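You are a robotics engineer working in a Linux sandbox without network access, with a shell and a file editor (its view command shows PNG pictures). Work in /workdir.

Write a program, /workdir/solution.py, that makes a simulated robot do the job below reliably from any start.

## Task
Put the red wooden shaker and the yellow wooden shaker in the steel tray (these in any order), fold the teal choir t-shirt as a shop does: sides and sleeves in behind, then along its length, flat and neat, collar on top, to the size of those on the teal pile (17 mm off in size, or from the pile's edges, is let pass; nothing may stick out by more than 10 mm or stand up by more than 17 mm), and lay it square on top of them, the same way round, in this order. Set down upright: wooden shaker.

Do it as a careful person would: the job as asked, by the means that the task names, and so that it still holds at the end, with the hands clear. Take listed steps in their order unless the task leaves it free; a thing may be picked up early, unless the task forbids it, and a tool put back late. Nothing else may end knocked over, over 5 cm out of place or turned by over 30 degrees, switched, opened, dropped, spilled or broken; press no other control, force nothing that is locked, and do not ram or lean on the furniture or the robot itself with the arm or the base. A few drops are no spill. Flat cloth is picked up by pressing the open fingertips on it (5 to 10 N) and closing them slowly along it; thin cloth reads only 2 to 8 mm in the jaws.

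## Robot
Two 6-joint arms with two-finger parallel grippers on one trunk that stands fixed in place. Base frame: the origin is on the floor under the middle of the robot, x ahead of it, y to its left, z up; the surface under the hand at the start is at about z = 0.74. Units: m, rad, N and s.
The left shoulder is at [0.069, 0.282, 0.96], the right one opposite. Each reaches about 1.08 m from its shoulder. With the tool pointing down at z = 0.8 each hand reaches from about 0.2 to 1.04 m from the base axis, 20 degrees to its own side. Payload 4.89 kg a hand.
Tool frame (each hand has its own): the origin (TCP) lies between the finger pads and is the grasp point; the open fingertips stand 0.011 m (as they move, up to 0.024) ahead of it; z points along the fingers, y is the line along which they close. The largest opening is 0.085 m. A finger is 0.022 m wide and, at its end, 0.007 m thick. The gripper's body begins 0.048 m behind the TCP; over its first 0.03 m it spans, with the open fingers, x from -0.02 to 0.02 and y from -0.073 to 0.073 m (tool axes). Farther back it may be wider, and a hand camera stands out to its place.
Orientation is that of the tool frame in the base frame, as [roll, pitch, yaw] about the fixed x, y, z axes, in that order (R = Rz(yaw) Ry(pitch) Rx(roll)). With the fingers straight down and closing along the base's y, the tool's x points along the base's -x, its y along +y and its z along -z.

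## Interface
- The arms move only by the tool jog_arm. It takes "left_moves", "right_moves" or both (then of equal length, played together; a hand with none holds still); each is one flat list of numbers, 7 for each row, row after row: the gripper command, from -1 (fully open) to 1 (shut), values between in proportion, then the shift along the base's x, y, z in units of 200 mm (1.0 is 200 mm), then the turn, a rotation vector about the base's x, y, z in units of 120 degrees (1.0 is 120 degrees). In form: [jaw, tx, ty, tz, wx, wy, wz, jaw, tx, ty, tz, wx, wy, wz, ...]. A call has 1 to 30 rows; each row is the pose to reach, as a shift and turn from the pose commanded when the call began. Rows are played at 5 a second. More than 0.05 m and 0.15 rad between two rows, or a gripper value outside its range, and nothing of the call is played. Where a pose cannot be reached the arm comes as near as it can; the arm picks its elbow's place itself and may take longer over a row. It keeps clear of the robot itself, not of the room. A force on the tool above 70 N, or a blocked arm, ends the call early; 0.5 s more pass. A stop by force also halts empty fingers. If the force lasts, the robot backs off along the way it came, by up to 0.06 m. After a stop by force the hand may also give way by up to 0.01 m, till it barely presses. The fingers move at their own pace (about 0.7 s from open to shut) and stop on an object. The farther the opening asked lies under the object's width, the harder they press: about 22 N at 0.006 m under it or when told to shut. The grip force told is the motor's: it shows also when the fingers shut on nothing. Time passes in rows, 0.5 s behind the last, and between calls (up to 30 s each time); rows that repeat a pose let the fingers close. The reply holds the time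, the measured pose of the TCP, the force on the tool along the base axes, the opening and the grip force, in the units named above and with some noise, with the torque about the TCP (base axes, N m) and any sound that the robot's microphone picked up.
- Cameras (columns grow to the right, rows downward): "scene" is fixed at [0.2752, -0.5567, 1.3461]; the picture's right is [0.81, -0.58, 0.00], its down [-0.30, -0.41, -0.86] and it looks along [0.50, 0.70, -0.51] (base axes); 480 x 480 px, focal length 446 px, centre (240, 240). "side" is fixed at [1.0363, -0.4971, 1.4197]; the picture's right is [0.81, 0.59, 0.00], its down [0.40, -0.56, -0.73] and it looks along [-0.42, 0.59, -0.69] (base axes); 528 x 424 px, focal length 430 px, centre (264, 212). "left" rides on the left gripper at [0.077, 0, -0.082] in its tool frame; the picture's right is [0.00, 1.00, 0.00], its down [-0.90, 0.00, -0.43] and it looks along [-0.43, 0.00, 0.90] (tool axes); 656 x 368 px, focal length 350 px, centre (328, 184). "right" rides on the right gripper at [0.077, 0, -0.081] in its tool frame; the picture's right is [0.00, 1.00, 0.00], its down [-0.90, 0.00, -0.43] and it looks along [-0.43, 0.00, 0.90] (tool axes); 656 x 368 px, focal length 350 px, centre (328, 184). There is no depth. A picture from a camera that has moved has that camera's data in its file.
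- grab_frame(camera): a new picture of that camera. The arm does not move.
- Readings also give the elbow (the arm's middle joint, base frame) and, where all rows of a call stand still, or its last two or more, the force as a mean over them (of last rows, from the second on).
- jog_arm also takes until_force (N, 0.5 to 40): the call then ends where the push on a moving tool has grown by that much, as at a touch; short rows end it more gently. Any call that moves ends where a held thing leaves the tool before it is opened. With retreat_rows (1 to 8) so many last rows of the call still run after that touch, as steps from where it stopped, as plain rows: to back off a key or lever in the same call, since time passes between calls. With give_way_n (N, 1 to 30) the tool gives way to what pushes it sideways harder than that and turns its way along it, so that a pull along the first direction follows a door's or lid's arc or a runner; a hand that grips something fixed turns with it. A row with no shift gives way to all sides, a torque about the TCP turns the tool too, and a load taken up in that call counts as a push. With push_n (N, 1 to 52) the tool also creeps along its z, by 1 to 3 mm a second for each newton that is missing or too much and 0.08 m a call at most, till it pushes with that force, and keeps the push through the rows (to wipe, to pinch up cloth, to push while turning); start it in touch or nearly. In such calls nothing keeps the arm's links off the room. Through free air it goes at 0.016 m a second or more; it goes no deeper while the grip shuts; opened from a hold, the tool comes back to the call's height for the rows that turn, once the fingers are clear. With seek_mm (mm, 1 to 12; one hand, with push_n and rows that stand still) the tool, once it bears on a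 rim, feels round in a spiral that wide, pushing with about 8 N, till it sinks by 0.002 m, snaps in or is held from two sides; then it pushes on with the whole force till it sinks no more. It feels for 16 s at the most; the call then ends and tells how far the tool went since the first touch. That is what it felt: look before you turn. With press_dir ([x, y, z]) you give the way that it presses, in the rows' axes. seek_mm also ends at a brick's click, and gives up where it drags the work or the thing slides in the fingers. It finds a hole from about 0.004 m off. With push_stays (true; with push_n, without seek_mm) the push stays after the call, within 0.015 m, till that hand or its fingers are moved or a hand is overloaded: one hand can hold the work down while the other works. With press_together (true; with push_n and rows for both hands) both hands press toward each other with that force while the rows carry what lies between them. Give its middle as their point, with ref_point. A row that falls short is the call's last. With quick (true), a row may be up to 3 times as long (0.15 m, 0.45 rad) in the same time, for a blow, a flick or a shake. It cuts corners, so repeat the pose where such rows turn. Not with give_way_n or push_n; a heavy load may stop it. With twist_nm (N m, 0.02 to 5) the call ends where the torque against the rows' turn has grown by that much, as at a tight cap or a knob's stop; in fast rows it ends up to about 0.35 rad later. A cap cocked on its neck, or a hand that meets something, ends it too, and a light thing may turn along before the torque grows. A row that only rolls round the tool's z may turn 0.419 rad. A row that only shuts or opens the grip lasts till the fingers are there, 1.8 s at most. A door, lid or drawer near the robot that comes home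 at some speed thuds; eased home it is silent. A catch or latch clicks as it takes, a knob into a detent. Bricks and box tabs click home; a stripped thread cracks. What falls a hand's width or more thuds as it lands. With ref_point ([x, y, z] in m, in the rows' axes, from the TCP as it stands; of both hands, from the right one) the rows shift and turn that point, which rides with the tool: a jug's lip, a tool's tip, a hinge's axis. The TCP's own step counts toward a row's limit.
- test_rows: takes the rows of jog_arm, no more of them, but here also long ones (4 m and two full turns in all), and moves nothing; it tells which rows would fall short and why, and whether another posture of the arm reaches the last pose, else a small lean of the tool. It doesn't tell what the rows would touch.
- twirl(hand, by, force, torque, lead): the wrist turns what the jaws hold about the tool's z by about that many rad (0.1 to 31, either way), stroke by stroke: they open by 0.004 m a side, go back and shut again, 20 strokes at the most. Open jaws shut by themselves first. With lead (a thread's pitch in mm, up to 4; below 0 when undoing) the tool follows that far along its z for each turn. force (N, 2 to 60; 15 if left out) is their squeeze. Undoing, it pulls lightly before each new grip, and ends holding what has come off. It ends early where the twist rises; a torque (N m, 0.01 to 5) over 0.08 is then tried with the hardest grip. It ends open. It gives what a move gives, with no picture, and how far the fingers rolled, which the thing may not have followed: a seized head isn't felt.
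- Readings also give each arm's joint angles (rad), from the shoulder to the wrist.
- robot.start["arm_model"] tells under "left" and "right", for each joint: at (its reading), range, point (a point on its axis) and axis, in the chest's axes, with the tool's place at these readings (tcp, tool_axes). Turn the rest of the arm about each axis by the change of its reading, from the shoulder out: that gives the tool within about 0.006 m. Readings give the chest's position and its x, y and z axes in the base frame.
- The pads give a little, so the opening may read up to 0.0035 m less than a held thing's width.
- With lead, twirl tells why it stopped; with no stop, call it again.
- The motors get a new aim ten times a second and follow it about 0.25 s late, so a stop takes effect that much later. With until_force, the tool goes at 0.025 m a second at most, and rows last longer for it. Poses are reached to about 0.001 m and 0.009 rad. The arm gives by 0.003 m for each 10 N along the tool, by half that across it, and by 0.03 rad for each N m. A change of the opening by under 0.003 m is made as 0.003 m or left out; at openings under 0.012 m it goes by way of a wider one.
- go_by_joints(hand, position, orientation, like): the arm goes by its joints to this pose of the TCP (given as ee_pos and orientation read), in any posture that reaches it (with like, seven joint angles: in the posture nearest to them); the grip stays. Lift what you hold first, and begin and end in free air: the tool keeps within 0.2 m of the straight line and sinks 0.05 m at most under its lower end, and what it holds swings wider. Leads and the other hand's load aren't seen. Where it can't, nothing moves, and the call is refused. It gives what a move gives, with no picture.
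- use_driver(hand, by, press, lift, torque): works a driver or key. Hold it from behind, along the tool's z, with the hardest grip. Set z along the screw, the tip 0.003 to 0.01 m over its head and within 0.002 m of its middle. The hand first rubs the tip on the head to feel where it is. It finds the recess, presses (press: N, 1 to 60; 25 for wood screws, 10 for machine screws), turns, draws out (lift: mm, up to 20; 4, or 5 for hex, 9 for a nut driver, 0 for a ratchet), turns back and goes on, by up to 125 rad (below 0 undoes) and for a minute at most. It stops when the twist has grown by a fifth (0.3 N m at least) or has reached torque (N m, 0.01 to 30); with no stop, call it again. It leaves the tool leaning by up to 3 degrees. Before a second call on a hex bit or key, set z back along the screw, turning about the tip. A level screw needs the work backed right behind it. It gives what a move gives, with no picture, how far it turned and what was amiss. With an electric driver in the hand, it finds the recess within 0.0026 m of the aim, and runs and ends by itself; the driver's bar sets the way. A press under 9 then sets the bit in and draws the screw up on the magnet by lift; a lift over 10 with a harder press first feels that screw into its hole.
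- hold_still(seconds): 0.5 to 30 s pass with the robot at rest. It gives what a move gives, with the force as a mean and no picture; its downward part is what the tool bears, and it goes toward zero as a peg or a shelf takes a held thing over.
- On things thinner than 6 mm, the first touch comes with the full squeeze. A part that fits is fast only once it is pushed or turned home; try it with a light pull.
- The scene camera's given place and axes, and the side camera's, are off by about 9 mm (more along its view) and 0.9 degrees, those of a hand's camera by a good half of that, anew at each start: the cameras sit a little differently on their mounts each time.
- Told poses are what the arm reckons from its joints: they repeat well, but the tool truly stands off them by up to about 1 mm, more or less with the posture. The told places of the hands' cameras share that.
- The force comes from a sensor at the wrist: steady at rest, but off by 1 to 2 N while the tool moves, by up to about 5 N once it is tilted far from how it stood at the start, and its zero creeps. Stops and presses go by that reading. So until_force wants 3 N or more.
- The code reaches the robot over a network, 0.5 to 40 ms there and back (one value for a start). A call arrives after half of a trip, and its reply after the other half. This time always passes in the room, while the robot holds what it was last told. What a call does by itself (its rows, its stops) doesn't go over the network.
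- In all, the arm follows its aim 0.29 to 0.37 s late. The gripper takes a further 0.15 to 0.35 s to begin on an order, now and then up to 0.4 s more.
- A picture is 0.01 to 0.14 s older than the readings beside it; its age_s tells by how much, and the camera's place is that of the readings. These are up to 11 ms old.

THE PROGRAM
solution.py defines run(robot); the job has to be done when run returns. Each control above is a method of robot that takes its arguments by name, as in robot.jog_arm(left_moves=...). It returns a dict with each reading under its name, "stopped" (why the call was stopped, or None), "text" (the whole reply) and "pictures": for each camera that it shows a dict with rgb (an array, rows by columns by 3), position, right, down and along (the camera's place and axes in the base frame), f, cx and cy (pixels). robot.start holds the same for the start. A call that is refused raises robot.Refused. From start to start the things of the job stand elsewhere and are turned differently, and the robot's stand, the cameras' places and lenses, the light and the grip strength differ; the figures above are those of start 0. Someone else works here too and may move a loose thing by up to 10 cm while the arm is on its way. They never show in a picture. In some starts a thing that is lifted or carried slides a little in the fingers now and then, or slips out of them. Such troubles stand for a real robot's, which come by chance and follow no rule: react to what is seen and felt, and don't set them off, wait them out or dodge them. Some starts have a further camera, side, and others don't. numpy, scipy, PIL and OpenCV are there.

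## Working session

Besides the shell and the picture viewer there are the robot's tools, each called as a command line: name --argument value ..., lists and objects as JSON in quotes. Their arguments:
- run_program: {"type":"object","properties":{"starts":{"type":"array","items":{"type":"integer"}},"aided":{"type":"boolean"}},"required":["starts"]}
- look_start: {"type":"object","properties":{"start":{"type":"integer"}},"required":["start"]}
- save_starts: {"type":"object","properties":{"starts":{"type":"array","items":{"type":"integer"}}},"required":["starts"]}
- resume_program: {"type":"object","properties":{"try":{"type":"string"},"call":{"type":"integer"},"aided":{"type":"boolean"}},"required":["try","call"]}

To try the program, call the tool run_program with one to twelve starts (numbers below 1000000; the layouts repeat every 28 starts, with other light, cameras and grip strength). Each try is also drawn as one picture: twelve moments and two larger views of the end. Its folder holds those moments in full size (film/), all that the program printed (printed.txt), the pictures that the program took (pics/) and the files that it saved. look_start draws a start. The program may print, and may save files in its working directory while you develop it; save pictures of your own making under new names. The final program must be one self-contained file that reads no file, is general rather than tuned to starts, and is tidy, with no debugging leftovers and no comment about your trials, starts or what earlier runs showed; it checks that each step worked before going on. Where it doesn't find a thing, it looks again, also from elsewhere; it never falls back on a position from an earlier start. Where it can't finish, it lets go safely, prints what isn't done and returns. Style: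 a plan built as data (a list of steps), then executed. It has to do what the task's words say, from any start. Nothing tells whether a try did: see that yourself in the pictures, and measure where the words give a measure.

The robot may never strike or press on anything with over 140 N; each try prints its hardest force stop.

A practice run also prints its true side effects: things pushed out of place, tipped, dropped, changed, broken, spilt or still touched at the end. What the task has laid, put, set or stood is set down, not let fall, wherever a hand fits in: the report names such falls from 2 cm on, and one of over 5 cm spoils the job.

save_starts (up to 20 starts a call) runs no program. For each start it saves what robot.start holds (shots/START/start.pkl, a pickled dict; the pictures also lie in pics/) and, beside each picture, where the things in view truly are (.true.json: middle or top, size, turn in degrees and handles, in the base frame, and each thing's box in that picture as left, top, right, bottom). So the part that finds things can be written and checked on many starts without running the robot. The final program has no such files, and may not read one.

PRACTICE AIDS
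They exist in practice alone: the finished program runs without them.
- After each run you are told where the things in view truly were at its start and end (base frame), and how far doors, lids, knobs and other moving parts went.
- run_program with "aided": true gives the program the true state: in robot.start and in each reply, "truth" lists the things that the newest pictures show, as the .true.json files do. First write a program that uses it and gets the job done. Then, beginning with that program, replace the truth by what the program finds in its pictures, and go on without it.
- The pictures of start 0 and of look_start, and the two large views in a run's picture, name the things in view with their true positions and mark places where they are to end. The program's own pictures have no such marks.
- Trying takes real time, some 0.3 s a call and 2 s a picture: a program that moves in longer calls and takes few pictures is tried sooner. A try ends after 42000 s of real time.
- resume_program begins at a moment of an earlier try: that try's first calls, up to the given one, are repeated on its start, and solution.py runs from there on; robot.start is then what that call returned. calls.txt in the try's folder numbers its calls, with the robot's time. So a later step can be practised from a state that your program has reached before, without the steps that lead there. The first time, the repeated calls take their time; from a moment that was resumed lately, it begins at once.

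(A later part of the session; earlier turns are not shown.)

```bash
cd /workdir && cat src/a_base.py src/b_see.py src/c_things.py
```

```text
"""Puts two shakers in a tray, folds a t-shirt as a shop does and lays it on its pile."""
from dataclasses import dataclass, replace

import cv2
import numpy as np
from scipy.interpolate import CubicHermiteSpline
from scipy.optimize import brentq, least_squares, minimize
from scipy.spatial.transform import Rotation

TABLE = 0.74
HANDS = ('left', 'right')

# The shirt's left half as it lies face up: u from the hem to the collar, v to the left.
COLLAR = [(0.436, 0.067), (0.449, 0.053), (0.439, 0.038), (0.433, 0.012)]
OPEN_HALF = [(0.0, 0.166), (0.262, 0.166), (0.247, 0.205), (0.342, 0.261), (0.399, 0.16)] + COLLAR
LOGO_U, LOGO_RADIUS = 0.303, 0.035
FOLDED_LENGTH, FOLDED_WIDTH, FOLDED_THICKNESS = 0.229, 0.189, 0.021
PILE_TOP = TABLE + 2 * FOLDED_THICKNESS
SHAKER_RADIUS, SHAKER_HEIGHT = 0.021, 0.06
TRAY_LENGTH, TRAY_WIDTH, TRAY_FLOOR, TRAY_RIM = 0.15, 0.13, TABLE + 0.004, TABLE + 0.03


class Trouble(Exception):
    """A step did not go as it should."""


# ---------------------------------------------------------------- geometry

def unit(degrees):
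    return np.array([np.cos(np.radians(degrees)), np.sin(np.radians(degrees))])


def azimuth(vector):
    return float(np.degrees(np.arctan2(vector[1], vector[0])))


def wrap(degrees, period=360):
    return (degrees + period / 2) % period - period / 2


def at(point, z):
    return np.array([point[0], point[1], z])


def up(height):
    return np.array([0.0, 0.0, height])


def norm(vector):
    return np.linalg.norm(vector, axis=-1)


@dataclass
class Frame:
    """A place and a heading on the table; u runs along the heading and v to its left."""
    origin: np.ndarray
    heading: float

    @property
    def axes(self):
        return np.array([unit(self.heading), unit(self.heading + 90)])

    def world(self, local):
        return self.origin + np.asarray(local, float) @ self.axes

    def local(self, world):
        return (np.asarray(world, float)[..., :2] - self.origin) @ self.axes.T

    def moved(self, u=0.0, v=0.0, turn=0.0):
        return Frame(self.world([u, v]), self.heading + turn)


def rectangle(length, width):
    return np.array([(-1, -1), (1, -1), (1, 1), (-1, 1)]) * (length / 2, width / 2)


# ---------------------------------------------------------------- pictures

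class View:
    """A hand camera's picture. The mount is how far the camera sits off its given place."""

    def __init__(self, picture, pose, opening, mount):
        self.picture = picture
        self.rgb = cv2.GaussianBlur(picture['rgb'].astype(np.float32), (0, 0), 0.8)
        self.middle = np.array([picture['cx'], picture['cy']]) - 0.5
        self.remount(mount)
        self.clear = self._clear_of_fingers(pose, opening)
        red, green, blue = cv2.split(self.rgb)
        teal = ((green - red) / (green + red + 20) > 0.07).astype(np.uint8)
        self.teal = cv2.morphologyEx(teal, cv2.MORPH_OPEN, disc(3))
        among_teal = cv2.morphologyEx(self.teal, cv2.MORPH_CLOSE, disc(25)) > 0
        pale = (blue > 0.66 * red) & (red > 1.5 * np.median(red[self.teal > 0]) if self.teal.any() else False)
        self.lettering = among_teal & pale & (red > 0.8 * green)

    def remount(self, mount):
        given = np.array([self.picture[key] for key in ('right', 'down', 'along')], float).T
        self.position = np.array(self.picture['position'], float) + given @ mount[:3]
        self.axes = given @ Rotation.from_rotvec(mount[3:]).as_matrix()

    def pixels(self, points):
        local = (np.asarray(points, float) - self.position) @ self.axes
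        return self.middle + self.picture['f'] * local[..., :2] / np.maximum(local[..., 2:], 0.01)

    def ground(self, pixels, z):
        """Where the rays through these pixels meet the level z."""
        flat = (np.asarray(pixels, float) - self.middle) / self.picture['f']
        rays = flat @ self.axes[:, :2].T + self.axes[:, 2]
        reach = (z - self.position[2]) / np.minimum(rays[..., 2], -0.01)
        return self.position[:2] + reach[..., None] * rays[..., :2]

    def sample(self, image, points):
        """The image's values at points in the room; zero outside of the picture."""
        pixels = self.pixels(points).astype(np.float32)
        rows = pixels.reshape(-1, pixels.shape[-2], 2)
        return cv2.remap(image, rows, None, cv2.INTER_LINEAR).reshape(pixels.shape[:-1] + image.shape[2:])

    def _clear_of_fingers(self, pose, opening):
        position, orientation = pose
        clear = np.zeros(self.rgb.shape[:2], np.uint8)
        clear[3:-3, 3:-3] = 1
        inner, tip = opening / 2 - 0.004, 0.026 - 0.013 * (opening / 0.085) ** 2
        finger = [(x, y, z) for x in (-0.014, 0.014) for y, z in
                  ((inner, tip), (inner + 0.014, tip), (inner, -0.04), (inner + 0.034, -0.04))]
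        for side in (-1, 1):
            corners = self.pixels(position + (np.array(finger) * (1, side, 1)) @ orientation.T)
            cv2.fillConvexPoly(clear, cv2.convexHull(corners.astype(np.int32)), 0)
        return clear

    def tints(self):
        """How much redder and how much bluer than the table top each pixel is."""
        red, green, blue = cv2.split(np.log(cv2.GaussianBlur(self.rgb, (0, 0), 1.0) + 4))
        redness, blueness = red - green, blue - green
        wood = (self.clear > 0) & (abs(redness - 0.32) < 0.14) & (abs(blueness + 0.6) < 0.25)
        if wood.sum() < 500:
            raise Trouble('the table is not in view')
        return redness - np.median(redness[wood]), blueness - np.median(blueness[wood])

    def paint(self, colour):
        redness, blueness = self.tints()
        painted = redness > 0.22 if colour == 'red' else \
            (3 * redness + blueness < -0.5) & (blueness < 0.05) & (abs(redness + 0.1) < 0.25)
        painted = cv2.morphologyEx(painted.astype(np.uint8) & self.clear, cv2.MORPH_OPEN, disc(5))
        return cv2.morphologyEx(painted, cv2.MORPH_CLOSE, disc(13))

    def cloth(self):
        """The teal patches, with their prints filled in, as contours."""
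        closed = cv2.morphologyEx(self.teal | self.lettering, cv2.MORPH_CLOSE, disc(5))
        return [contour[:, 0] for contour in outer_contours(closed) if cv2.contourArea(contour) > 1500]

    def cloth_edge(self):
        """Pixels on the cloth's visible outline, and for each a pixel just outside of it."""
        edge, outside = [np.zeros((0, 2))], [np.zeros((0, 2))]
        for contour in self.cloth():
            along = (np.roll(contour, -4, 0) - np.roll(contour, 4, 0)).astype(float)
            normal = along[:, ::-1] * (-1, 1) / np.maximum(norm(along), 1e-6)[:, None]
            seen = self.clear[contour[:, 1], contour[:, 0]] > 0
            edge.append((contour + 0.5 * normal)[seen][::2])
            outside.append((contour + 1.5 * normal)[seen][::2])
        return np.vstack(edge), np.vstack(outside)

    def outline(self, near_z, far_z=None):
        """The cloth's outline on the table. Edges that face the camera lie at near_z, others at far_z."""
        edge, outside = self.cloth_edge()
        points = self.ground(edge, near_z)
        along = self.ground(edge + (outside - edge)[:, ::-1] * (1, -1), near_z) - points
        normals = along[:, ::-1] * (1, -1) / np.maximum(norm(along), 1e-9)[:, None]
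        normals *= np.sign(np.sum(normals * (self.ground(outside, near_z) - points), axis=1))[:, None]
        if far_z is not None:
            away = np.sum(normals * (points - self.position[:2]), axis=1) > 0
            points[away] = self.ground(edge[away], far_z)
        return Outline(points, normals)

    def logos(self):
        """The rims, in pixels, of the whole yellow discs that lie on teal cloth."""
        red, green, blue = cv2.split(self.rgb)
        on_cloth = np.zeros_like(self.teal)
        cv2.drawContours(on_cloth, self.cloth(), -1, 1, cv2.FILLED)
        yellow = (on_cloth > 0) & (red > green) & (red - blue > 0.3 * red + 10)
        rims = []
        for contour in outer_contours(yellow.astype(np.uint8)):
            rim = cv2.convexHull(contour)[:, 0].astype(float)
            area = cv2.contourArea(self.ground(rim, TABLE + 0.02).astype(np.float32))
            if 0.55 < area / (np.pi * LOGO_RADIUS ** 2) < 1.4:
                rims.append(rim)
        return rims

    def logo_places(self, z):
        return [centroid(self.ground(rim, z)) for rim in self.logos()]


def disc(size):
    return cv2.getStructuringElement(cv2.MORPH_ELLIPSE, (size, size))


def outer_contours(mask):
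    return cv2.findContours(mask, cv2.RETR_EXTERNAL, cv2.CHAIN_APPROX_NONE)[0]


def centroid(polygon):
    moments = cv2.moments((polygon * 1000).astype(np.float32))
    return np.array([moments['m10'], moments['m01']]) / moments['m00'] / 1000


def edge_gaps(polygon, points, normals):
    """For each point: how far it lies outside of, and how far from, the nearest edge that faces its way."""
    along = np.roll(polygon, -1, 0) - polygon
    outward = along[:, ::-1] * (1, -1) / norm(along)[:, None]
    offsets = points[:, None] - polygon
    share = np.clip(np.sum(offsets * along, axis=2) / norm(along) ** 2, 0, 1)
    distance = norm(offsets - share[..., None] * along) + (normals @ outward.T < 0.6)
    nearest, rows = distance.argmin(axis=1), np.arange(len(points))
    return np.sum(offsets[rows, nearest] * outward[nearest], axis=1), distance[rows, nearest], outward[nearest]


@dataclass
class Outline:
    """Points along the edge of cloth, each with its outward direction."""
    points: np.ndarray
    normals: np.ndarray

    def __add__(self, other):
        return Outline(np.vstack([self.points, other.points]), np.vstack([self.normals, other.normals]))

    def local(self, frame):
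        return frame.local(self.points), self.normals @ frame.axes.T

    def around(self, point, radius):
        near = norm(self.points - point) < radius
        return Outline(self.points[near], self.normals[near])

    def fit(self, polygon, frame, gates=(0.08, 0.05, 0.03, 0.02, 0.012, 0.008, 0.008)):
        """Moves the frame till the polygon in it lies on the outline."""
        for gate in np.repeat(gates, 2):
            points, normals = self.local(frame)
            gap, distance, outward = edge_gaps(polygon, points, normals)
            weight = np.clip(1 - (distance / gate) ** 2, 0, 1)[:, None]
            lever = points[:, 0] * outward[:, 1] - points[:, 1] * outward[:, 0]
            system = np.column_stack([outward, lever]) * weight
            u, v, turn = np.linalg.solve(system.T @ system + np.diag([1, 1, 0.02]), system.T @ (gap * weight[:, 0]))
            frame = frame.moved(u, v, np.degrees(turn))
        return frame

    def cover(self, polygon, frame, within=0.008):
        """The share of the polygon's edge that the outline runs along."""
        ends = np.roll(polygon, -1, 0)
        marks = np.vstack([np.linspace(a, b, int(norm(b - a) / 0.01) + 1, endpoint=False) for a, b in zip(polygon, ends)])
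        if not len(self.points):
            return 0.0
        return float(np.mean(norm(marks[:, None] - frame.local(self.points)).min(axis=1) < within))

    def side(self, frame, start, end, gate=0.03):
        """The straight edge near the one from start to end (cloth on its left), as its two ends."""
        start, end = np.array(start, float), np.array(end, float)
        length = norm(end - start)
        edge = Frame(frame.world(start), frame.heading + azimuth(end - start))
        points, normals = self.local(edge)
        along, across = points[(points[:, 0] > 0) & (points[:, 0] < length)
                               & (abs(points[:, 1]) < gate) & (normals[:, 1] < -0.8)].T
        if len(along) < 8 or np.ptp(along) < 0.3 * length:
            raise Trouble('an edge of the cloth is not where it should be')
        line = np.array([0.0, np.median(across)])
        for scale in (0.01, 0.006, 0.004, 0.003):
            line = np.polyfit(along, across, 1, w=1 / (1 + ((across - np.polyval(line, along)) / scale) ** 2))
        return frame.local(edge.world([(s, np.polyval(line, s)) for s in (0, length)]))

    def offset(self, frame, start, end):
        """How far an edge lies from where it is expected; not at all, if it is not seen."""
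        try:
            return np.mean(self.side(frame, start, end, gate=0.035) - (start, end), axis=0)
        except Trouble:
            return np.zeros(2)

    def farthest(self, frame, v, half_width, u_range):
        """How far along u the cloth reaches in the lane about v."""
        u, across = frame.local(self.points).T
        lane = u[(abs(across - v) < half_width) & (u > u_range[0]) & (u < u_range[1])]
        if len(lane) < 2:
            raise Trouble('an end of the cloth is not where it should be')
        return float(np.sort(lane)[-2])

    def reach(self, frame, v, usual):
        """Where the end of the cloth crosses the lane about v; as usual, if it is not seen there."""
        u, across = frame.local(self.points).T
        lane = u[(abs(across - v) < 0.006) & (abs(u - usual) < 0.025) & (self.normals @ unit(frame.heading) > 0.5)]
        return float(np.median(lane)) if len(lane) else usual


def grid(middle, half, step, z):
    """A square of points at one level; rows run along x and columns along y."""
    steps = np.arange(-half, half + step / 2, step)
    return np.stack(np.broadcast_arrays(middle[0] + steps[:, None], middle[1] + steps, z), axis=-1)


def find_table_edge(view):
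    """The x at which the floor gives way to the table's near edge, or None."""
    redness, blueness = view.tints()
    points = grid(view.position[:2] + (0.12, 0), 0.2, 0.002, TABLE)
    seen = view.sample(view.clear, points) > 0
    floor = seen & (view.sample(blueness, points) > 0.13) & (view.sample(redness, points) > -0.12)
    top = seen & ~floor
    steps = [floor[row - 5:row].mean() * top[row:row + 5].mean() for row in range(5, len(points) - 5)]
    return float(points[5 + int(np.argmax(steps)), 0, 0] - 0.001) if max(steps) > 0.25 else None


def find_tray(view):
    """The frame of the tray's rim, with u along its length, or None."""
    redness, blueness = view.tints()
    seen = ((cv2.dilate(view.paint('red') | view.paint('yellow'), disc(5)) == 0) & (view.clear > 0)).astype(np.float32)
    steel = cv2.GaussianBlur(np.where((redness > -0.45) & (blueness > 0.17), seen, -seen), (0, 0), 1.5)
    cells = grid((0, 0), 0.1, 0.003, 0).reshape(-1, 3)[:, :2]
    outside = (abs(cells) - (TRAY_LENGTH / 2, TRAY_WIDTH / 2)).max(axis=1)
    inside, around = cells[outside < 0], cells[abs(outside - 0.01) < 0.01]

    def mean(image, part, guess):
        places = Frame(guess[:2], 1000 * guess[2]).world(part)
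        return view.sample(image, np.column_stack([places, np.full(len(places), TRAY_RIM)])).mean()

    def mismatch(guess):
        return mean(steel, around, guess) - mean(steel, inside, guess)

    points = grid(view.position[:2], 0.5, 0.005, TRAY_RIM)
    level = view.sample(steel, points)
    blobs = cv2.blur(level, (22, 22)) - 0.9 * cv2.blur(level, (44, 44))
    middle = points[np.unravel_index(blobs.argmax(), blobs.shape)][:2]
    starts = sorted((np.array([*middle, heading / 1000]) for heading in range(0, 180, 15)), key=mismatch)
    best = min((minimize(mismatch, start, method='Nelder-Mead',
                         options=dict(initial_simplex=start + np.eye(4, 3) * 0.012, xatol=2e-4, fatol=1e-3))
                for start in starts[:4]), key=lambda result: result.fun).x
    plain = all(mean(seen, part, best) > 0.55 and sign * mean(steel, part, best) > 0.55 * mean(seen, part, best)
                for part, sign in ((inside, 1), (around, -1)))
    return Frame(best[:2], wrap(1000 * best[2], 180)) if plain else None


@dataclass
class Shaker:
    """Where a shaker is; the axis is its heading if it lies on its side, else None."""
    place: np.ndarray
    axis: float = None
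    misfit: float = 0.0

    def rims(self):
        """Points round both ends of its painted part."""
        ring = 0.02 * unit(np.arange(0, 360, 15)).T
        if self.axis is None:
            return np.array([at(self.place + point, TABLE + z) for point in ring for z in (0.012, SHAKER_HEIGHT)])
        frame = Frame(self.place, self.axis)
        return np.array([at(frame.world([u, v]), TABLE + SHAKER_RADIUS + z) for v, z in ring for u in (-0.029, 0.029)])


def fit_shaker(view, pixels):
    """The standing or lying cylinder that best explains a silhouette."""
    ways = unit(np.arange(0, 360, 15))
    extents = (pixels @ ways).max(axis=0)
    start = view.ground(pixels.mean(axis=0), TABLE + 0.03)

    def misfit(guess):
        rims = Shaker(guess[:2], *(1000 * guess[2:])).rims()
        return ((view.pixels(rims) @ ways).max(axis=0) - extents) * norm(rims[0] - view.position) / view.picture['f']

    fits = [least_squares(misfit, np.array([*start, *axis]), loss='soft_l1', f_scale=0.002, diff_step=1e-3)
            for axis in ([], [0.03], [0.09], [0.15])]
    best = min(fits, key=lambda fit: fit.cost * (1 if len(fit.x) == 2 else 1.5))
    return Shaker(best.x[:2], *(1000 * best.x[2:]), misfit=float(np.median(abs(best.fun))))


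def find_shaker(view, colour):
    """The shaker of that colour, or None. The shirts' yellow logos are passed over."""
    centimetre = disc(int(0.005 * view.picture['f'] / (view.position[2] - TRAY_RIM)) * 2 + 1)
    painted = cv2.morphologyEx(view.paint(colour), cv2.MORPH_CLOSE, centimetre)
    cv2.drawContours(painted, outer_contours(painted), -1, 1, cv2.FILLED)
    contours = outer_contours(cv2.morphologyEx(painted, cv2.MORPH_OPEN, centimetre))
    around_fingers = cv2.erode(view.clear, disc(7))
    fits = []
    for contour in contours:
        pixels = cv2.convexHull(contour)[:, 0]
        area = cv2.contourArea(view.ground(pixels, TABLE + 0.04).astype(np.float32))
        whole = around_fingers[pixels[:, 1], pixels[:, 0]].all()
        if whole and 0.0008 < area < 0.008 and not on_teal(view, pixels):
            fits.append(fit_shaker(view, pixels.astype(float)))
    return min((fit for fit in fits if fit.misfit < 0.003), key=lambda fit: fit.misfit, default=None)


def on_teal(view, pixels):
    """Whether a patch is a print: as wide as the logo, and with teal nearly all round it."""
    middle = pixels.mean(axis=0)
    ring = np.clip(middle + 1.25 * (pixels - middle), 0, np.array(view.teal.shape[::-1]) - 1).astype(int)
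    width = min(cv2.minAreaRect(view.ground(pixels, TABLE + 0.01).astype(np.float32))[1])
    return view.teal[ring[:, 1], ring[:, 0]].mean() > 0.6 and width > 0.057
```

```bash
cd /workdir && cat src/c_wear.py src/d_arms.py src/e_look.py
```

```text
# ---------------------------------------------------------------- the shirt and its pile

OPEN, HALF_FOLDED, STRIP, PACKET = range(4)
HALF_WIDTH = FOLDED_WIDTH / 2
FOLDED_HALF = [(0.0, HALF_WIDTH), (0.425, HALF_WIDTH)] + COLLAR
PACKET_HALF = [(0.0, HALF_WIDTH), (0.205, HALF_WIDTH), (0.217, 0.06)]
SHAPES = [np.array([(u, -v) for u, v in right] + left[::-1]) for right, left in
          ((OPEN_HALF, OPEN_HALF), (OPEN_HALF, FOLDED_HALF), (FOLDED_HALF, FOLDED_HALF), (PACKET_HALF, PACKET_HALF))]
EDGE_HEIGHTS = [(0.003, 0.003), (0.003, 0.004), (0.004, 0.006), (0.005, 0.012)]
PACKET_LOGO_U = 0.081


@dataclass
class Shirt:
    """A shirt at a stage of its folding. Its frame heads for the collar from the middle of the opposite edge."""
    stage: int
    frame: Frame
    outline: Outline = None

    @property
    def middle(self):
        return self.frame.world(SHAPES[self.stage].min(axis=0) / 2 + SHAPES[self.stage].max(axis=0) / 2)

    @property
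    def cover(self):
        return self.outline.cover(SHAPES[self.stage], self.frame, 0.012 if self.stage == PACKET else 0.008)

    def spot(self, u, v):
        """Where a point of the shirt lies, going by the edges next to it."""
        nearby = self.outline.around(self.frame.world([u, v]), 0.07)
        return nearby.fit(SHAPES[self.stage], self.frame, gates=(0.02, 0.012, 0.008)).world([u, v])

    def sides(self):
        """The v of its right and its left fold, each at both ends."""
        end = SHAPES[self.stage][1, 0] - 0.03
        right = self.outline.side(self.frame, (0.02, -HALF_WIDTH), (end, -HALF_WIDTH))
        left = self.outline.side(self.frame, (end, HALF_WIDTH), (0.02, HALF_WIDTH))
        return right, left[::-1]

    def size(self):
        right, left = self.sides()
        length = self.outline.farthest(self.frame, 0, HALF_WIDTH, SHAPES[self.stage][:, 0].max() + np.array([-0.05, 0.04]))
        return length, float(np.mean(left[:, 1] - right[:, 1]))

    def squared(self):
        """The same shirt, with its frame set midway between its sides and on its back edge."""
        start, end = sum(self.sides()) / 2
        frame = self.frame.moved(*start, azimuth(end - start))
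        back = self.outline.side(frame, (-0.02, 0.08), (-0.02, -0.08), gate=0.04)
        return Shirt(self.stage, frame.moved(back[:, 0].mean()), self.outline)


def printed_frames(view, z):
    """For each logo with lettering next to it, a frame on the logo that heads for the collar."""
    letters = view.ground(np.argwhere(view.lettering)[:, ::-1], z)
    for logo in view.logo_places(z):
        near = letters[abs(norm(letters - logo) - 0.066) < 0.024]
        if len(near) > 30:
            yield Frame(logo, azimuth(logo - near.mean(axis=0)))


def find_shirt(view, stages, near, within=0.2):
    """The shirt that lies about there on the table, at the stage that fits best, or None."""
    fits = []
    for stage in stages:
        outline, shape = view.outline(*(TABLE + np.array(EDGE_HEIGHTS[stage]))), SHAPES[stage]
        if stage in (OPEN, PACKET):
            guesses = [frame.moved(-PACKET_LOGO_U if stage == PACKET else -LOGO_U)
                       for frame in printed_frames(view, TABLE + (0.024 if stage == PACKET else 0.004))]
        else:
            guesses = [Frame(near, heading).moved(*-Shirt(stage, Frame(np.zeros(2), 0)).middle) for heading in range(-180, 0, 30)]
        fits += [Shirt(stage, outline.fit(shape, guess), outline) for guess in guesses]
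    best = max((fit for fit in fits if norm(fit.middle - near) < within), key=lambda fit: fit.cover, default=None)
    if best is None or best.cover < 0.45:
        return None
    return best.squared() if best.stage >= STRIP else best


def find_pile(view, near):
    """The top shirt of the pile that stands about there, or None."""
    outline = view.outline(TABLE + 0.011, TABLE + 0.026)
    for logo in printed_frames(view, PILE_TOP):
        pile = Shirt(PACKET, outline.fit(SHAPES[PACKET], logo.moved(-PACKET_LOGO_U)), outline)
        if norm(logo.origin - near) < 0.2 and pile.cover > 0.7:
            return Shirt(PACKET, Frame(logo.origin, pile.squared().frame.heading).moved(-PACKET_LOGO_U, -0.003), outline)
    return None


def calibrate(views, shirt):
    """The camera's mount error and the shirt's frame that make all views of the open shirt agree."""
    edges = [view.cloth_edge()[0] for view in views]
    normals = np.vstack([view.outline(TABLE + 0.003).normals for view in views]) @ shirt.axes.T
    spread = np.array([0.005] * 3 + [0.01] * 3 + [0.05, 0.05, 10])

    def seen(guess):
        for view in views:
            view.remount(guess[:6])
        points = np.vstack([view.ground(edge, TABLE + 0.003) for view, edge in zip(views, edges)])
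        return shirt.moved(*guess[6:]).local(points)

    guess = np.zeros(9)
    for gate in (0.03, 0.03, 0.02, 0.012, 0.008, 0.006, 0.006):
        points = seen(guess)
        gap, distance, outward = edge_gaps(SHAPES[OPEN], points, normals)
        weight = np.clip(1 - (distance / gate) ** 2, 0, 1) / 0.004
        slopes = np.column_stack([np.sum((seen(guess + 0.01 * step) - points) * outward, axis=1) / 0.01
                                  for step in np.diag(spread)]) * weight[:, None]
        guess -= spread * np.linalg.solve(slopes.T @ slopes + np.eye(9), slopes.T @ (gap * weight) + guess / spread)
    seen(guess)
    return guess[:6], shirt.moved(*guess[6:])


# ---------------------------------------------------------------- arms

TIPS_AHEAD = 0.024
WIDE_OPEN, SHUT = 0.085, 0.0
ARM_BASES = {'left': np.array([0.06, 0.42, 0.96]), 'right': np.array([0.06, -0.42, 0.96])}
LONGEST_STRETCH = 0.803
UPRIGHT = np.zeros(2)
DOWN = [0, 0, -1]


@dataclass
class Aim:
    """A goal for a hand; what is left out stays as it is.

    The tip is where the shut fingers end. The lean is in degrees and points the way that the fingers do.
    """
    tip: np.ndarray = None
    yaw: float = None
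    lean: np.ndarray = None
    opening: float = None

    def after(self, state):
        parts = zip((self.tip, self.yaw, self.lean, self.opening), np.split(state, [3, 4, 6]))
        return np.hstack([old if new is None else new for new, old in parts]).astype(float)


def tool(yaw, lean):
    """The tool's axes: fingers down and turned by the yaw, then leaned."""
    leaned = Rotation.from_rotvec(np.radians([lean[1], -lean[0], 0])) * Rotation.from_rotvec([0, 0, np.radians(yaw)])
    return leaned.as_matrix() @ np.diag([-1.0, 1.0, -1.0])


def outward(hand, point):
    return azimuth(np.asarray(point)[:2] - ARM_BASES[hand][:2])


def stretch(hand, tip, yaw, lean):
    """How far the wrist is from the shoulder when the hand is there."""
    side, along = (1 if hand == 'right' else -1), tool(yaw, lean)[:, 2]
    wrist = tip - (TIPS_AHEAD + 0.242) * along - ARM_BASES[hand]
    swing = azimuth(wrist) - side * np.degrees(np.arcsin(min(1, 0.134 / norm(wrist[:2]))))
    across = at(unit(swing + 90), 0)
    link = np.cross(along, across)
    return norm(wrist - 0.1 * link / norm(link) - side * 0.134 * across)


def reaching(hand, state):
    """The TCP's position and axes for a state, with the tool leaned outward as far as the arm needs."""
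    tip, yaw, lean = state[:3], state[3], state[4:6]
    way = unit(outward(hand, tip))
    if stretch(hand, tip, yaw, lean) > LONGEST_STRETCH:
        if stretch(hand, tip, yaw, lean + 45 * way) > LONGEST_STRETCH:
            raise Trouble(f'the {hand} hand cannot reach {tip.round(2)}')
        lean = lean + way * brentq(lambda more: stretch(hand, tip, yaw, lean + more * way) - LONGEST_STRETCH, 0, 45)
    axes = tool(yaw, lean)
    return tip - TIPS_AHEAD * axes[:, 2], axes


def step_between(pose, other):
    return other[0] - pose[0], Rotation.from_matrix(other[1] @ pose[1].T).as_rotvec()


class Arms:
    """Moves the hands through aims, and takes pictures with their cameras."""

    def __init__(self, robot):
        self.robot = robot
        self.reading = robot.start
        self.openings = {hand: min(self.width(hand), WIDE_OPEN) for hand in HANDS}
        self.mounts = {hand: np.zeros(6) for hand in HANDS}

    def width(self, hand):
        return self.reading[f'{hand}_width']

    def pose(self, hand):
        return (np.array(self.reading[f'{hand}_ee_pos']),
                Rotation.from_euler('xyz', self.reading[f'{hand}_orientation']).as_matrix())

    def tip(self, hand):
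        position, axes = self.pose(hand)
        return position + TIPS_AHEAD * axes[:, 2]

    def state(self, hand):
        """The hand's tip, yaw, lean and opening, as one vector."""
        tip, axes = self.tip(hand), self.pose(hand)[1]
        lean = np.degrees(np.arccos(np.clip(-axes[2, 2], -1, 1))) * unit(azimuth(axes[:, 2]))
        yaw = azimuth((tool(0, lean) @ tool(0, UPRIGHT).T).T @ -axes[:, 0])
        return np.hstack([tip, outward(hand, tip) + wrap(yaw - outward(hand, tip)), lean, self.openings[hand]])

    def look(self, hand):
        picture = self.robot.grab_frame(camera=hand)['pictures'][hand]
        return View(picture, self.pose(hand), self.width(hand), self.mounts[hand])

    def move(self, ways, speed=0.24, **options):
        """Takes each hand through its aims, in step with the other. Tells whether a touch ended the move."""
        states = {hand: self.state(hand) for hand in ways}
        tracks = {hand: [] for hand in ways}
        for index in range(max(len(way) for way in ways.values())):
            goals = {hand: way[min(index, len(way) - 1)].after(states[hand]) for hand, way in ways.items()}
            for hand, rows in self._leg(states, goals, speed).items():
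                tracks[hand] += rows
            states = goals
        calls = np.array_split(np.arange(len(rows := next(iter(tracks.values())))), -(-len(rows) // 30))
        return any(self._play({hand: [track[i] for i in call] for hand, track in tracks.items()}, options)
                   for call in calls)

    def grip(self, **openings):
        self.move({hand: [Aim(opening=opening)] for hand, opening in openings.items()})

    def shift(self, hands, offset, **options):
        return self.move({hand: [Aim(self.tip(hand) + offset)] for hand in hands}, **options)

    @staticmethod
    def _leg(states, goals, speed):
        """The fewest rows that lead from the states to the goals within the speed and the rows' limits."""
        count = 1
        while True:
            shares = np.linspace(0, 1, count + 1)[:, None]
            path = {hand: states[hand] + shares * (goals[hand] - states[hand]) for hand in states}
            poses = {hand: [reaching(hand, state) for state in path[hand]] for hand in states}
            steps = [step_between(*pair) for line in poses.values() for pair in zip(line, line[1:])]
            excess = max(max(norm(shift) * 5 / speed, norm(turn) / 0.135) for shift, turn in steps)
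            if excess < 1.001:
                return {hand: list(zip(poses[hand], path[hand][:, 6]))[1:] for hand in states}
            count = max(count + 1, int(count * excess))

    def _play(self, tracks, options):
        moves = {}
        for hand, track in tracks.items():
            rows = [(1 - 2 * opening / WIDE_OPEN, *step_between(self.pose(hand), pose)) for pose, opening in track]
            moves[f'{hand}_moves'] = [float(value) for jaw, shift, turn in rows for value in
                                      (np.clip(jaw, -1, 1), *(shift / 0.2), *(turn / np.radians(120)))]
            self.openings[hand] = track[-1][1]
        try:
            self.reading = self.robot.jog_arm(**moves, **options)
        except self.robot.Refused as refusal:
            raise Trouble(f'a move was refused: {refusal}')
        stopped = self.reading['stopped']
        if stopped and 'until_force' in options and 'as was asked' in stopped:
            return True
        if stopped:
            raise Trouble(stopped)
        for hand, track in tracks.items():
            if norm(step_between(self.pose(hand), track[-1][0])[0][:2 if 'push_n' in options else 3]) > 0.012:
                raise Trouble(f'the {hand} hand fell short of its aim')
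        return False


# ---------------------------------------------------------------- looking around

@dataclass
class Job:
    """The arms, and what is known of the scene."""
    arms: Arms
    table_edge: float = None
    shirt: Shirt = None
    shirt_side: float = None
    pile: Shirt = None
    pile_home: Frame = None
    tray: Frame = None
    shakers: dict = None
    laid: bool = False


def vantage(point, height, yaw=0.0):
    """An aim that puts the camera at that height over the table, with the point well inside its picture."""
    tip = np.asarray(point)[:2] - (0.45 * height - 0.077) * unit(yaw)
    return Aim(at(tip, TABLE + height - 0.106), yaw, UPRIGHT, WIDE_OPEN)


def vantages(point, height, yaw=0.0):
    """A vantage of the point, then further ones around it."""
    offsets = [(0, 0, 0), (0, -0.08, -25), (0, 0.08, 25), (-0.1, 0, 0), (0.08, 0, 0), (0, -0.18, 0), (0, 0.18, 0)]
    return [vantage(np.asarray(point)[:2] + (x, y), height, yaw + turn) for x, y, turn in offsets]


def search(arms, hand, aims, find, what):
    """Looks from one aim after the other till the thing is found."""
    for aim in aims:
        try:
            arms.move({hand: [aim]})
            found = find(arms.look(hand))
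        except Trouble:
            continue
        if found is not None:
            return found
    raise Trouble(f'{what} was not found')


def park(arms, hand):
    """Draws a hand up and back to its own side, out of the other's way."""
    place = np.array([0.55, 0.36, 0.98] if hand == 'left' else [0.58, -0.64, 0.98])
    if norm(arms.tip(hand) - place) > 0.02:
        arms.move({hand: [Aim(at(arms.tip(hand), max(arms.tip(hand)[2], 0.88))), Aim(place, 0, UPRIGHT)]})


def tune_camera(job, hand):
    """Finds the open shirt, and tunes the hand's camera on its outline."""
    arms, views = job.arms, []

    def sight(view):
        views.append(view)
        return find_shirt(view, [OPEN], middle, 0.4)

    middle = job.shirt.frame.world([0.15, 0]) if job.shirt else np.array([0.76, -0.23])
    shirt = search(arms, hand, vantages(middle, 0.47 if hand == 'right' else 0.4), sight, 'the shirt')
    arms.move({hand: [vantage(shirt.frame.world([0.2, -0.02]), 0.31, -80)]})
    arms.mounts[hand], frame = calibrate([views[-1], arms.look(hand)], shirt.frame)
    job.shirt = Shirt(OPEN, frame)
    return views[-1]


def look_at_shirt(job):
    stage, middle = job.shirt.stage, job.shirt.middle
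    yaw = wrap(job.shirt.frame.heading + 90, 180) if stage in (HALF_FOLDED, STRIP) else 0
    height, ahead = [(0.47, -0.05), (0.46, 0), (0.4, 0.045), (0.33, -0.015)][stage]
    park(job.arms, 'left')
    job.shirt = search(job.arms, 'right', vantages(middle + ahead * unit(yaw), height, yaw),
                       lambda view: find_shirt(view, range(max(stage - 1, 0), stage + 1), middle), 'the shirt')


def look_at_pile(job):
    middle = job.pile.middle if job.pile else job.shirt.frame.world([0.22, -0.43])
    job.pile = search(job.arms, 'right', vantages(middle - (0.04, 0), 0.38), lambda view: find_pile(view, middle), 'the pile')


def survey(job):
    arms = job.arms
    park(arms, 'left')
    job.table_edge = find_table_edge(tune_camera(job, 'right')) or search(
        arms, 'right', vantages(job.shirt.frame.origin, 0.35), find_table_edge, "the table's edge")
    look_at_pile(job)
    job.pile_home = job.pile.frame
    park(arms, 'right')
    tune_camera(job, 'left')
    job.shirt_side = job.shirt.frame.world(SHAPES[OPEN][-1])[1]
```

```bash
cd /workdir && cat src/f_shakers.py dev/dbg.py dev/k5.py dev/res.py dev/load.py; head -c 6000 runs/028_start54/printed.txt; ls runs/028_start54 runs/028_start54/pics
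```

```text
# ---------------------------------------------------------------- the shakers

SHAKER_COLOURS = ('red', 'yellow')
SHAKER_TOP = TRAY_FLOOR + SHAKER_HEIGHT
TRAY_SLOTS = rectangle(0.05, 0.05)


def outside_of(tray, points):
    """How far points lie outside of the tray's rim; below zero within it."""
    beyond = abs(tray.local(points)) - (TRAY_LENGTH / 2, TRAY_WIDTH / 2)
    return np.where(beyond.max(axis=-1) > 0, norm(np.maximum(beyond, 0)), beyond.max(axis=-1))


def stands_in(tray, shaker):
    return shaker.axis is None and outside_of(tray, shaker.place) < -0.008


def look_closely(arms, colour, shaker):
    return search(arms, 'left', vantages(shaker.place, 0.24), lambda view: find_shaker(view, colour),
                  f'the {colour} shaker')


def look_at_shakers(job):
    """Looks for the tray and for both shakers."""
    arms, found = job.arms, {}
    middle = np.array([job.table_edge + 0.17, job.shirt_side + 0.17])

    def aims():
        yield vantage(middle, 0.42)
        if found.get('tray'):
            yield from vantages(found['tray'].origin, 0.28)[:3]
        yield from vantages(middle, 0.42)[1:]

    def gather(view):
        found['tray'] = found.get('tray') or find_tray(view)
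        for colour in SHAKER_COLOURS:
            shaker = found.get(colour) or find_shaker(view, colour)
            on_table = shaker and shaker.place[0] > job.table_edge and shaker.place[1] < middle[1] + 0.3
            found[colour] = shaker if on_table else None
        return found if all(found.values()) else None

    search(arms, 'left', aims(), gather, 'the tray or a shaker')
    job.tray = found.pop('tray')
    job.shakers = {colour: shaker if shaker.axis is None and outside_of(job.tray, shaker.place) > 0.03
                   else look_closely(arms, colour, shaker) for colour, shaker in found.items()}


def shakers_in_tray(job):
    return all(stands_in(job.tray, shaker) for shaker in job.shakers.values())


def stance(hand, point, yaw, top=TABLE + 0.035):
    """The least lean along the yaw with which the hand reaches the point, from the table up to top."""
    for lean in range(0, 36):
        if all(stretch(hand, at(point, z), yaw, lean * unit(yaw)) <= LONGEST_STRETCH for z in (TABLE, top)):
            return lean
    return np.inf


def roomiest_yaw(job, shaker, other):
    """The yaw at which the open fingers have most room between the tray's wall and the other shaker."""
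    ahead = outward('left', shaker.place)
    turns = range(0, 180, 15) if shaker.axis is None else (shaker.axis - ahead, shaker.axis - ahead + 90)

    def merit(turn):
        fingers = shaker.place + np.outer([-0.045, 0.045], unit(ahead + turn + 90))
        room = min(*abs(outside_of(job.tray, fingers)), *(norm(fingers - other.place) - 0.04), 0.02)
        return room - (1e-5 * abs(turn) if shaker.axis is None else 0.008 * abs(np.sin(np.radians(ahead + turn - shaker.axis))))

    return ahead + max((wrap(turn, 180) for turn in turns), key=merit)


def take_shaker(arms, colour, shaker, yaw, lean):
    """Closes the left hand round a shaker after a last look from just above. Gives the tip's offset from it."""
    along = tool(yaw, lean * unit(yaw))[:, 2]
    offset = up(TABLE + (0.038 if shaker.axis is None else SHAKER_RADIUS + 0.004)) + TIPS_AHEAD * along
    for _ in range(3):
        arms.move({'left': [Aim(at(shaker.place, 0) + offset - 0.09 * along, yaw, lean * unit(yaw), WIDE_OPEN)]})
        seen = find_shaker(arms.look('left'), colour)
        if seen is None or (seen.axis is None) != (shaker.axis is None):
            break
        shift, shaker.place = norm(seen.place - shaker.place), seen.place
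        if shift < 0.012:
            tip = at(shaker.place, 0) + offset
            arms.move({'left': [Aim(tip - 0.07 * along, opening=0.076)]})
            if arms.move({'left': [Aim(tip)]}, until_force=6):
                raise Trouble(f'something is in the way of the grip on the {colour} shaker')
            arms.grip(left=SHUT)
            if arms.width('left') < SHAKER_RADIUS:
                break
            return offset
    raise Trouble(f'the {colour} shaker is not where it was')


def foot_row(view, colour):
    """The row of the picture in which the held shaker ends: it tells how low the shaker hangs."""
    rows = np.flatnonzero(view.paint(colour)[:, int(view.middle[0])])
    return rows[0] if len(rows) else np.inf


def set_down(arms, tip):
    """Lowers the left hand till what it holds touches. Tells whether it did so at about the tip's height."""
    touched = arms.move({'left': [Aim(tip - up(0.012))]}, until_force=4)
    return touched and arms.tip('left')[2] < tip[2] + 0.018


def release_shaker(arms):
    arms.grip(left=min(arms.width('left') + 0.014, WIDE_OPEN))
    arms.move({'left': [Aim(arms.tip('left') + up(0.08))]}, speed=0.15)


def move_shaker(job, colour, other, place, floor, new_yaw):
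    """Takes a shaker to a place, on its feet if it stood and else on its side along the new yaw.

    It travels just clear of what is in its way. If it slides in the fingers, or finds no footing, it goes back.
    """
    arms, shaker = job.arms, job.shakers[colour]
    yaw = roomiest_yaw(job, shaker, other)
    if shaker.axis is not None:
        new_yaw += wrap(yaw - shaker.axis, 180)
    lean = min(stance('left', place, new_yaw, top=0.85), 30)
    offset = take_shaker(arms, colour, shaker, yaw, lean)
    row = foot_row(arms.look('left'), colour)
    start, end = arms.tip('left'), at(place + norm(offset[:2]) * unit(new_yaw), offset[2] + floor - TABLE)
    way = np.linspace(start, end, 30)[:, :2]
    obstacle = SHAKER_TOP if norm(way - other.place).min() < 0.058 else TRAY_RIM
    z = offset[2] + obstacle + 0.015 - TABLE
    before_rim = way[max(np.argmax(outside_of(job.tray, way) < 0.035) - 1, 0)]
    arms.move({'left': [Aim(at(start, z)), Aim(at(before_rim, z), new_yaw, lean * unit(new_yaw))]}, speed=0.12)
    if shaker.axis is not None or abs(foot_row(arms.look('left'), colour) - row) < 10:
        arms.move({'left': [Aim(at(end, z))]}, speed=0.12)
        if set_down(arms, end):
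            return release_shaker(arms)
    arms.move({'left': [Aim(at(arms.tip('left'), z)), Aim(at(start, z), yaw, lean * unit(yaw))]}, speed=0.12)
    set_down(arms, start)
    release_shaker(arms)
    raise Trouble(f'the {colour} shaker was put back')


def stand_up(job, colour, other):
    """Lays a fallen shaker on a free spot, takes it there from a slant, and tips it onto its end."""
    arms, yaw = job.arms, 45
    spot = np.array([job.table_edge + 0.11, job.tray.origin[1] + 0.13])
    move_shaker(job, colour, other, spot, TABLE, yaw)
    shaker = look_closely(arms, colour, Shaker(spot))
    if shaker.axis is None:
        return
    yaw += wrap(shaker.axis - yaw, 180)
    take_shaker(arms, colour, shaker, yaw, -55)
    end = at(shaker.place, TABLE + SHAKER_HEIGHT / 2) + TIPS_AHEAD * tool(yaw, 35 * unit(yaw))[:, 2]
    arms.move({'left': [Aim(arms.tip('left') + up(0.025)), Aim(end + up(0.02), yaw, 35 * unit(yaw))]}, speed=0.12)
    set_down(arms, end)
    release_shaker(arms)


def put_shaker_in_tray(job):
    """Deals with the next shaker: standing ones go first, and of those the one nearest to the tray."""
    tray = job.tray
    colour, other = sorted(job.shakers, key=lambda colour: (
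        stands_in(tray, job.shakers[colour]), job.shakers[colour].axis is not None,
        norm(job.shakers[colour].place - tray.origin)))
    other = job.shakers[other]
    if job.shakers[colour].axis is not None:
        return stand_up(job, colour, other)
    slot = max(tray.world(TRAY_SLOTS), key=lambda slot: norm(slot - other.place))
    ahead = outward('left', slot)
    move_shaker(job, colour, other, slot, TRAY_FLOOR, ahead + wrap(tray.heading - ahead, 90))


# ---- development logging
import builtins, time, os, sys, traceback
T0 = time.time(); CALLS = [0]; TRUTH = [[]]; LAST = {}
def log(*a):
    with open('log.txt', 'a') as f: builtins.print(*a, file=f)
def print(*a):
    log('PRINT', *a); builtins.print(*[str(x)[:150] for x in a])
def truth(name='teal choir t-shirt'):
    return [t for t in TRUTH[0] if t['name'] == name]
def caller():
    names = [f.name for f in traceback.extract_stack()[:-2] if f.name not in ('move', '<genexpr>', '<lambda>', 'grip', 'shift', '_play', 'carry_out', 'run', '<module>')]
    return '/'.join(names[-2:])
_p = Arms._play
def _play(self, tracks, options):
    try:
        return _p(self, tracks, options)
    finally:
        CALLS[0] += 1; r = self.reading
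        log(f"[{CALLS[0]}] {caller()} t={r['clock']:.1f} real={time.time()-T0:.0f}", *[f"{h[0]}: {self.state(h)[:3].round(3)} y={self.state(h)[3]:.0f} l={norm(self.state(h)[4:6]):.0f} w={r[h+'_width']} F={r[h+'_contact_force']}" for h in tracks], (r['stopped'] or '')[:90],
            *[l for l in r['text'].split('\n') if 'reach' in l or 'meet' in l or 'sound' in l or 'heard' in l])
Arms._play = _play
def _look(self, hand):
    r = self.robot.grab_frame(camera=hand); CALLS[0] += 1
    TRUTH[0] = r.get('truth') or []
    log(f"[{CALLS[0]}] LOOK {hand} {caller()}")
    for t in TRUTH[0]:
        if t['name'] == 'teal choir t-shirt': d = (t['own_corners'], t['neck'], t['top_z'])
        elif t['name'] in ('wooden shaker', 'steel tray', 'folded teal t-shirt'): d = (t['centre'], t['yaw'], t['tilt'])
        else: continue
        if d not in LAST.setdefault(t['name'], []): log('     T', t['name'][:12], *d); LAST[t['name']].append(d)
    with open('views.txt', 'a') as f: builtins.print(__import__('json').dumps(dict(n=CALLS[0], hand=hand, by=caller(), pose=[x.tolist() for x in self.pose(hand)], w=self.width(hand), mount=self.mounts[hand].tolist(), truth=TRUTH[0])), file=f)
    return View(r['pictures'][hand], self.pose(hand), self.width(hand), self.mounts[hand])
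Arms.look = _look
def traced(name):
    f = globals()[name]
    def g(*a, **k):
        r = f(*a, **k); log('     ', name, [x for x in a if isinstance(x, str)], '->', str(r).replace('\n', ' ')[:200]); return r
    globals()[name] = g
np.set_printoptions(precision=4, suppress=True)
for n in ('find_tray', 'find_table_edge'): traced(n)

START = int(os.getcwd().split('start')[-1]) if 'start' in os.getcwd() else -1
def _shown(name):
    f = globals()[name]
    def g(*a, **k):
        r = f(*a, **k)
        try: size = np.round(r.size(), 3) if r and r.stage >= STRIP else ''
        except Trouble: size = '?'
        log('     ', name, r and (r.stage, r.frame.origin, round(r.frame.heading, 1), 'cover', round(r.cover, 2), size)); return r
    globals()[name] = g
_shown('find_shirt'); _shown('find_pile')

ORDER = [34, 35, 36, 38, 40, 42, 45, 48, 50, 53, 54, 55]
K = ORDER.index(START) if START in ORDER else 0
TUNE.update((dict(), dict(sleeve=(0.3384, -0.2415), open2=0.034, twist2=30), dict(sleeve=(0.336, -0.234), open2=0.04))[K % 3])
TUNE.update(arc3=(0.12, 0.15)[K % 2], arc4=(0.13, 0.1)[K // 6])
log(TUNE)
_fh = find_hem
def find_hem(arms, frame):
    r = _fh(arms, frame); log('     hem', frame.local(r.origin)); return r

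# resume harness: rebuilds the job from an earlier try's log; RESUME = (run folder, call, first step's name)
def run(robot):
    import json, re
    folder, call, first = RESUME
    job = Job(Arms(robot))
    for l in open(f'/workdir/runs/{folder}/views.txt'):
        r = json.loads(l); job.arms.mounts[r['hand']] = np.array(r['mount'])
    num = lambda s: [float(x) for x in re.findall(r'-?\d+\.?\d*', s.replace('float64', ''))]
    for l in open(f'/workdir/runs/{folder}/log.txt'):
        if l.startswith('[') and int(l[1:l.index(']')]) > call + 2: break
        if 'None' in l: continue
        if 'find_table_edge' in l: job.table_edge = num(l)[0]
        if 'find_tray' in l: n = num(l); job.tray = Frame(np.array(n[:2]), n[2])
        if 'find_shirt' in l: n = num(l); job.shirt = Shirt(int(n[0]), Frame(np.array(n[1:3]), n[3]))
        if 'find_pile' in l: n = num(l); job.pile = Shirt(PACKET, Frame(np.array(n[1:3]), n[3])); job.pile_home = job.pile_home or job.pile.frame
    log(TUNE); log(job.table_edge, job.tray, job.shirt, job.pile)
    for step in PLAN[[s.name for s in PLAN].index(first):]:
        if not carry_out(step, job):
            print('Not done:', step.name); return
import glob,sys,pickle,json,os,numpy as np,cv2
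sys.path.insert(0,'/workdir/dev')
src=''.join(open(f).read() for f in sorted(glob.glob('/workdir/src/*.py')))
exec(compile(src,'src','exec'),globals())
from lay import survey as survey_data, layout
def mk(v,mount=np.zeros(6),opening=0.085): return View(v['pic'],v['pose'],opening,mount)
def tframe(t):
    c=np.array(t['own_corners'])[:,:2]; o=(c[0]+c[1])/2
    return Frame(o,azimuth(c[3]+c[2]-c[0]-c[1])*0.5+0.5*(azimuth(c[3]-c[2])-90))
def mounts():
    f='/workdir/dev/mounts.pkl'
    if not os.path.exists(f):
        M={}
        for s in range(28):
            S=survey_data(s); V=[mk(S[k]) for k in ('shirt','cal2')]; M[s]=calibrate(V,find_flat_shirt(V[0]))[0]
        pickle.dump(M,open(f,'wb'))
    return pickle.load(open(f,'rb'))
from outl import loadpic
def views(run, by=''):
    """yields (tag, view, record) of a logged run"""
    for d in sorted(glob.glob(f'/workdir/runs/{run}*')):
        if not os.path.exists(d+'/views.txt'): continue
        fs=[f for f in sorted(glob.glob(d+'/pics/*.png')) if not os.path.basename(f).startswith('000')]
        for f,l in zip(fs,open(d+'/views.txt')):
            r=json.loads(l)
            if by in r['by']:
                r['file']=f
                yield os.path.basename(d)+':'+os.path.basename(f)[:3], View(loadpic(f),[np.array(x) for x in r['pose']],r['w'],np.array(r['mount'])), r
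def tr(r,name): return [t for t in r['truth'] if t['name']==name]
put the shakers in the tray: stopped in row 8 (left hand): the held thing left the tool; the commanded pose is now the measured one
put the shakers in the tray: something is in the way of the grip on the red shaker
put the shakers in the tray: the left hand cannot reach [1.11 0.22 0.75]
While letting go: the left hand cannot reach [1.11 0.22 0.8 ]
put the shakers in the tray: the tray or a shaker was not found
While letting go: the left hand cannot reach [1.11 0.22 0.8 ]
put the shakers in the tray: the tray or a shaker was not found
While letting go: the left hand cannot reach [1.11 0.22 0.8 ]
put the shakers in the tray: the tray or a shaker was not found
While letting go: the left hand cannot reach [1.11 0.22 0.8 ]
put the shakers in the tray: the tray or a shaker was not found
While letting go: the left hand cannot reach [1.11 0.22 0.8 ]
put the shakers in the tray: the tray or a shaker was not found
While letting go: the left hand cannot reach [1.11 0.22 0.8 ]
put the shakers in the tray: the tray or a shaker was not found
While letting go: the left hand cannot reach [1.11 0.22 0.8 ]
put the shakers in the tray: the tray or a shaker was not found
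While letting go: the left hand cannot reach [1.11 0.22 0.8 ]
Not done: put the shakers in the tray; fold the first side in; fold the second side in; turn the strip; fold it along its length; make room for the pile; fetch 
runs/028_start54:
calls.txt
film
film.png
log.txt
pics
printed.txt
solution.py
views.txt

runs/028_start54/pics:
000_left.json
000_left.png
000_right.json
000_right.png
000_scene.json
000_scene.png
000_side.json
000_side.png
003_right.json
003_right.png
005_right.json
005_right.png
008_right.json
008_right.png
010_right.json
010_right.png
014_left.json
014_left.png
017_left.json
017_left.png
019_left.json
019_left.png
022_left.json
022_left.png
027_left.json
027_left.png
034_left.json
034_left.png
037_left.json
037_left.png
039_left.json
039_left.png
045_left.json
045_left.png
047_left.json
047_left.png
055_left.json
055_left.png
057_left.json
057_left.png
059_left.json
059_left.png
062_left.json
062_left.png
064_left.json
064_left.png
066_left.json
066_left.png
069_left.json
069_left.png
075_left.json
075_left.png
078_left.json
078_left.png
080_left.json
080_left.png
082_left.json
082_left.png
085_left.json
085_left.png
087_left.json
087_left.png
090_left.json
090_left.png
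095_left.json
095_left.png
097_left.json
097_left.png
```

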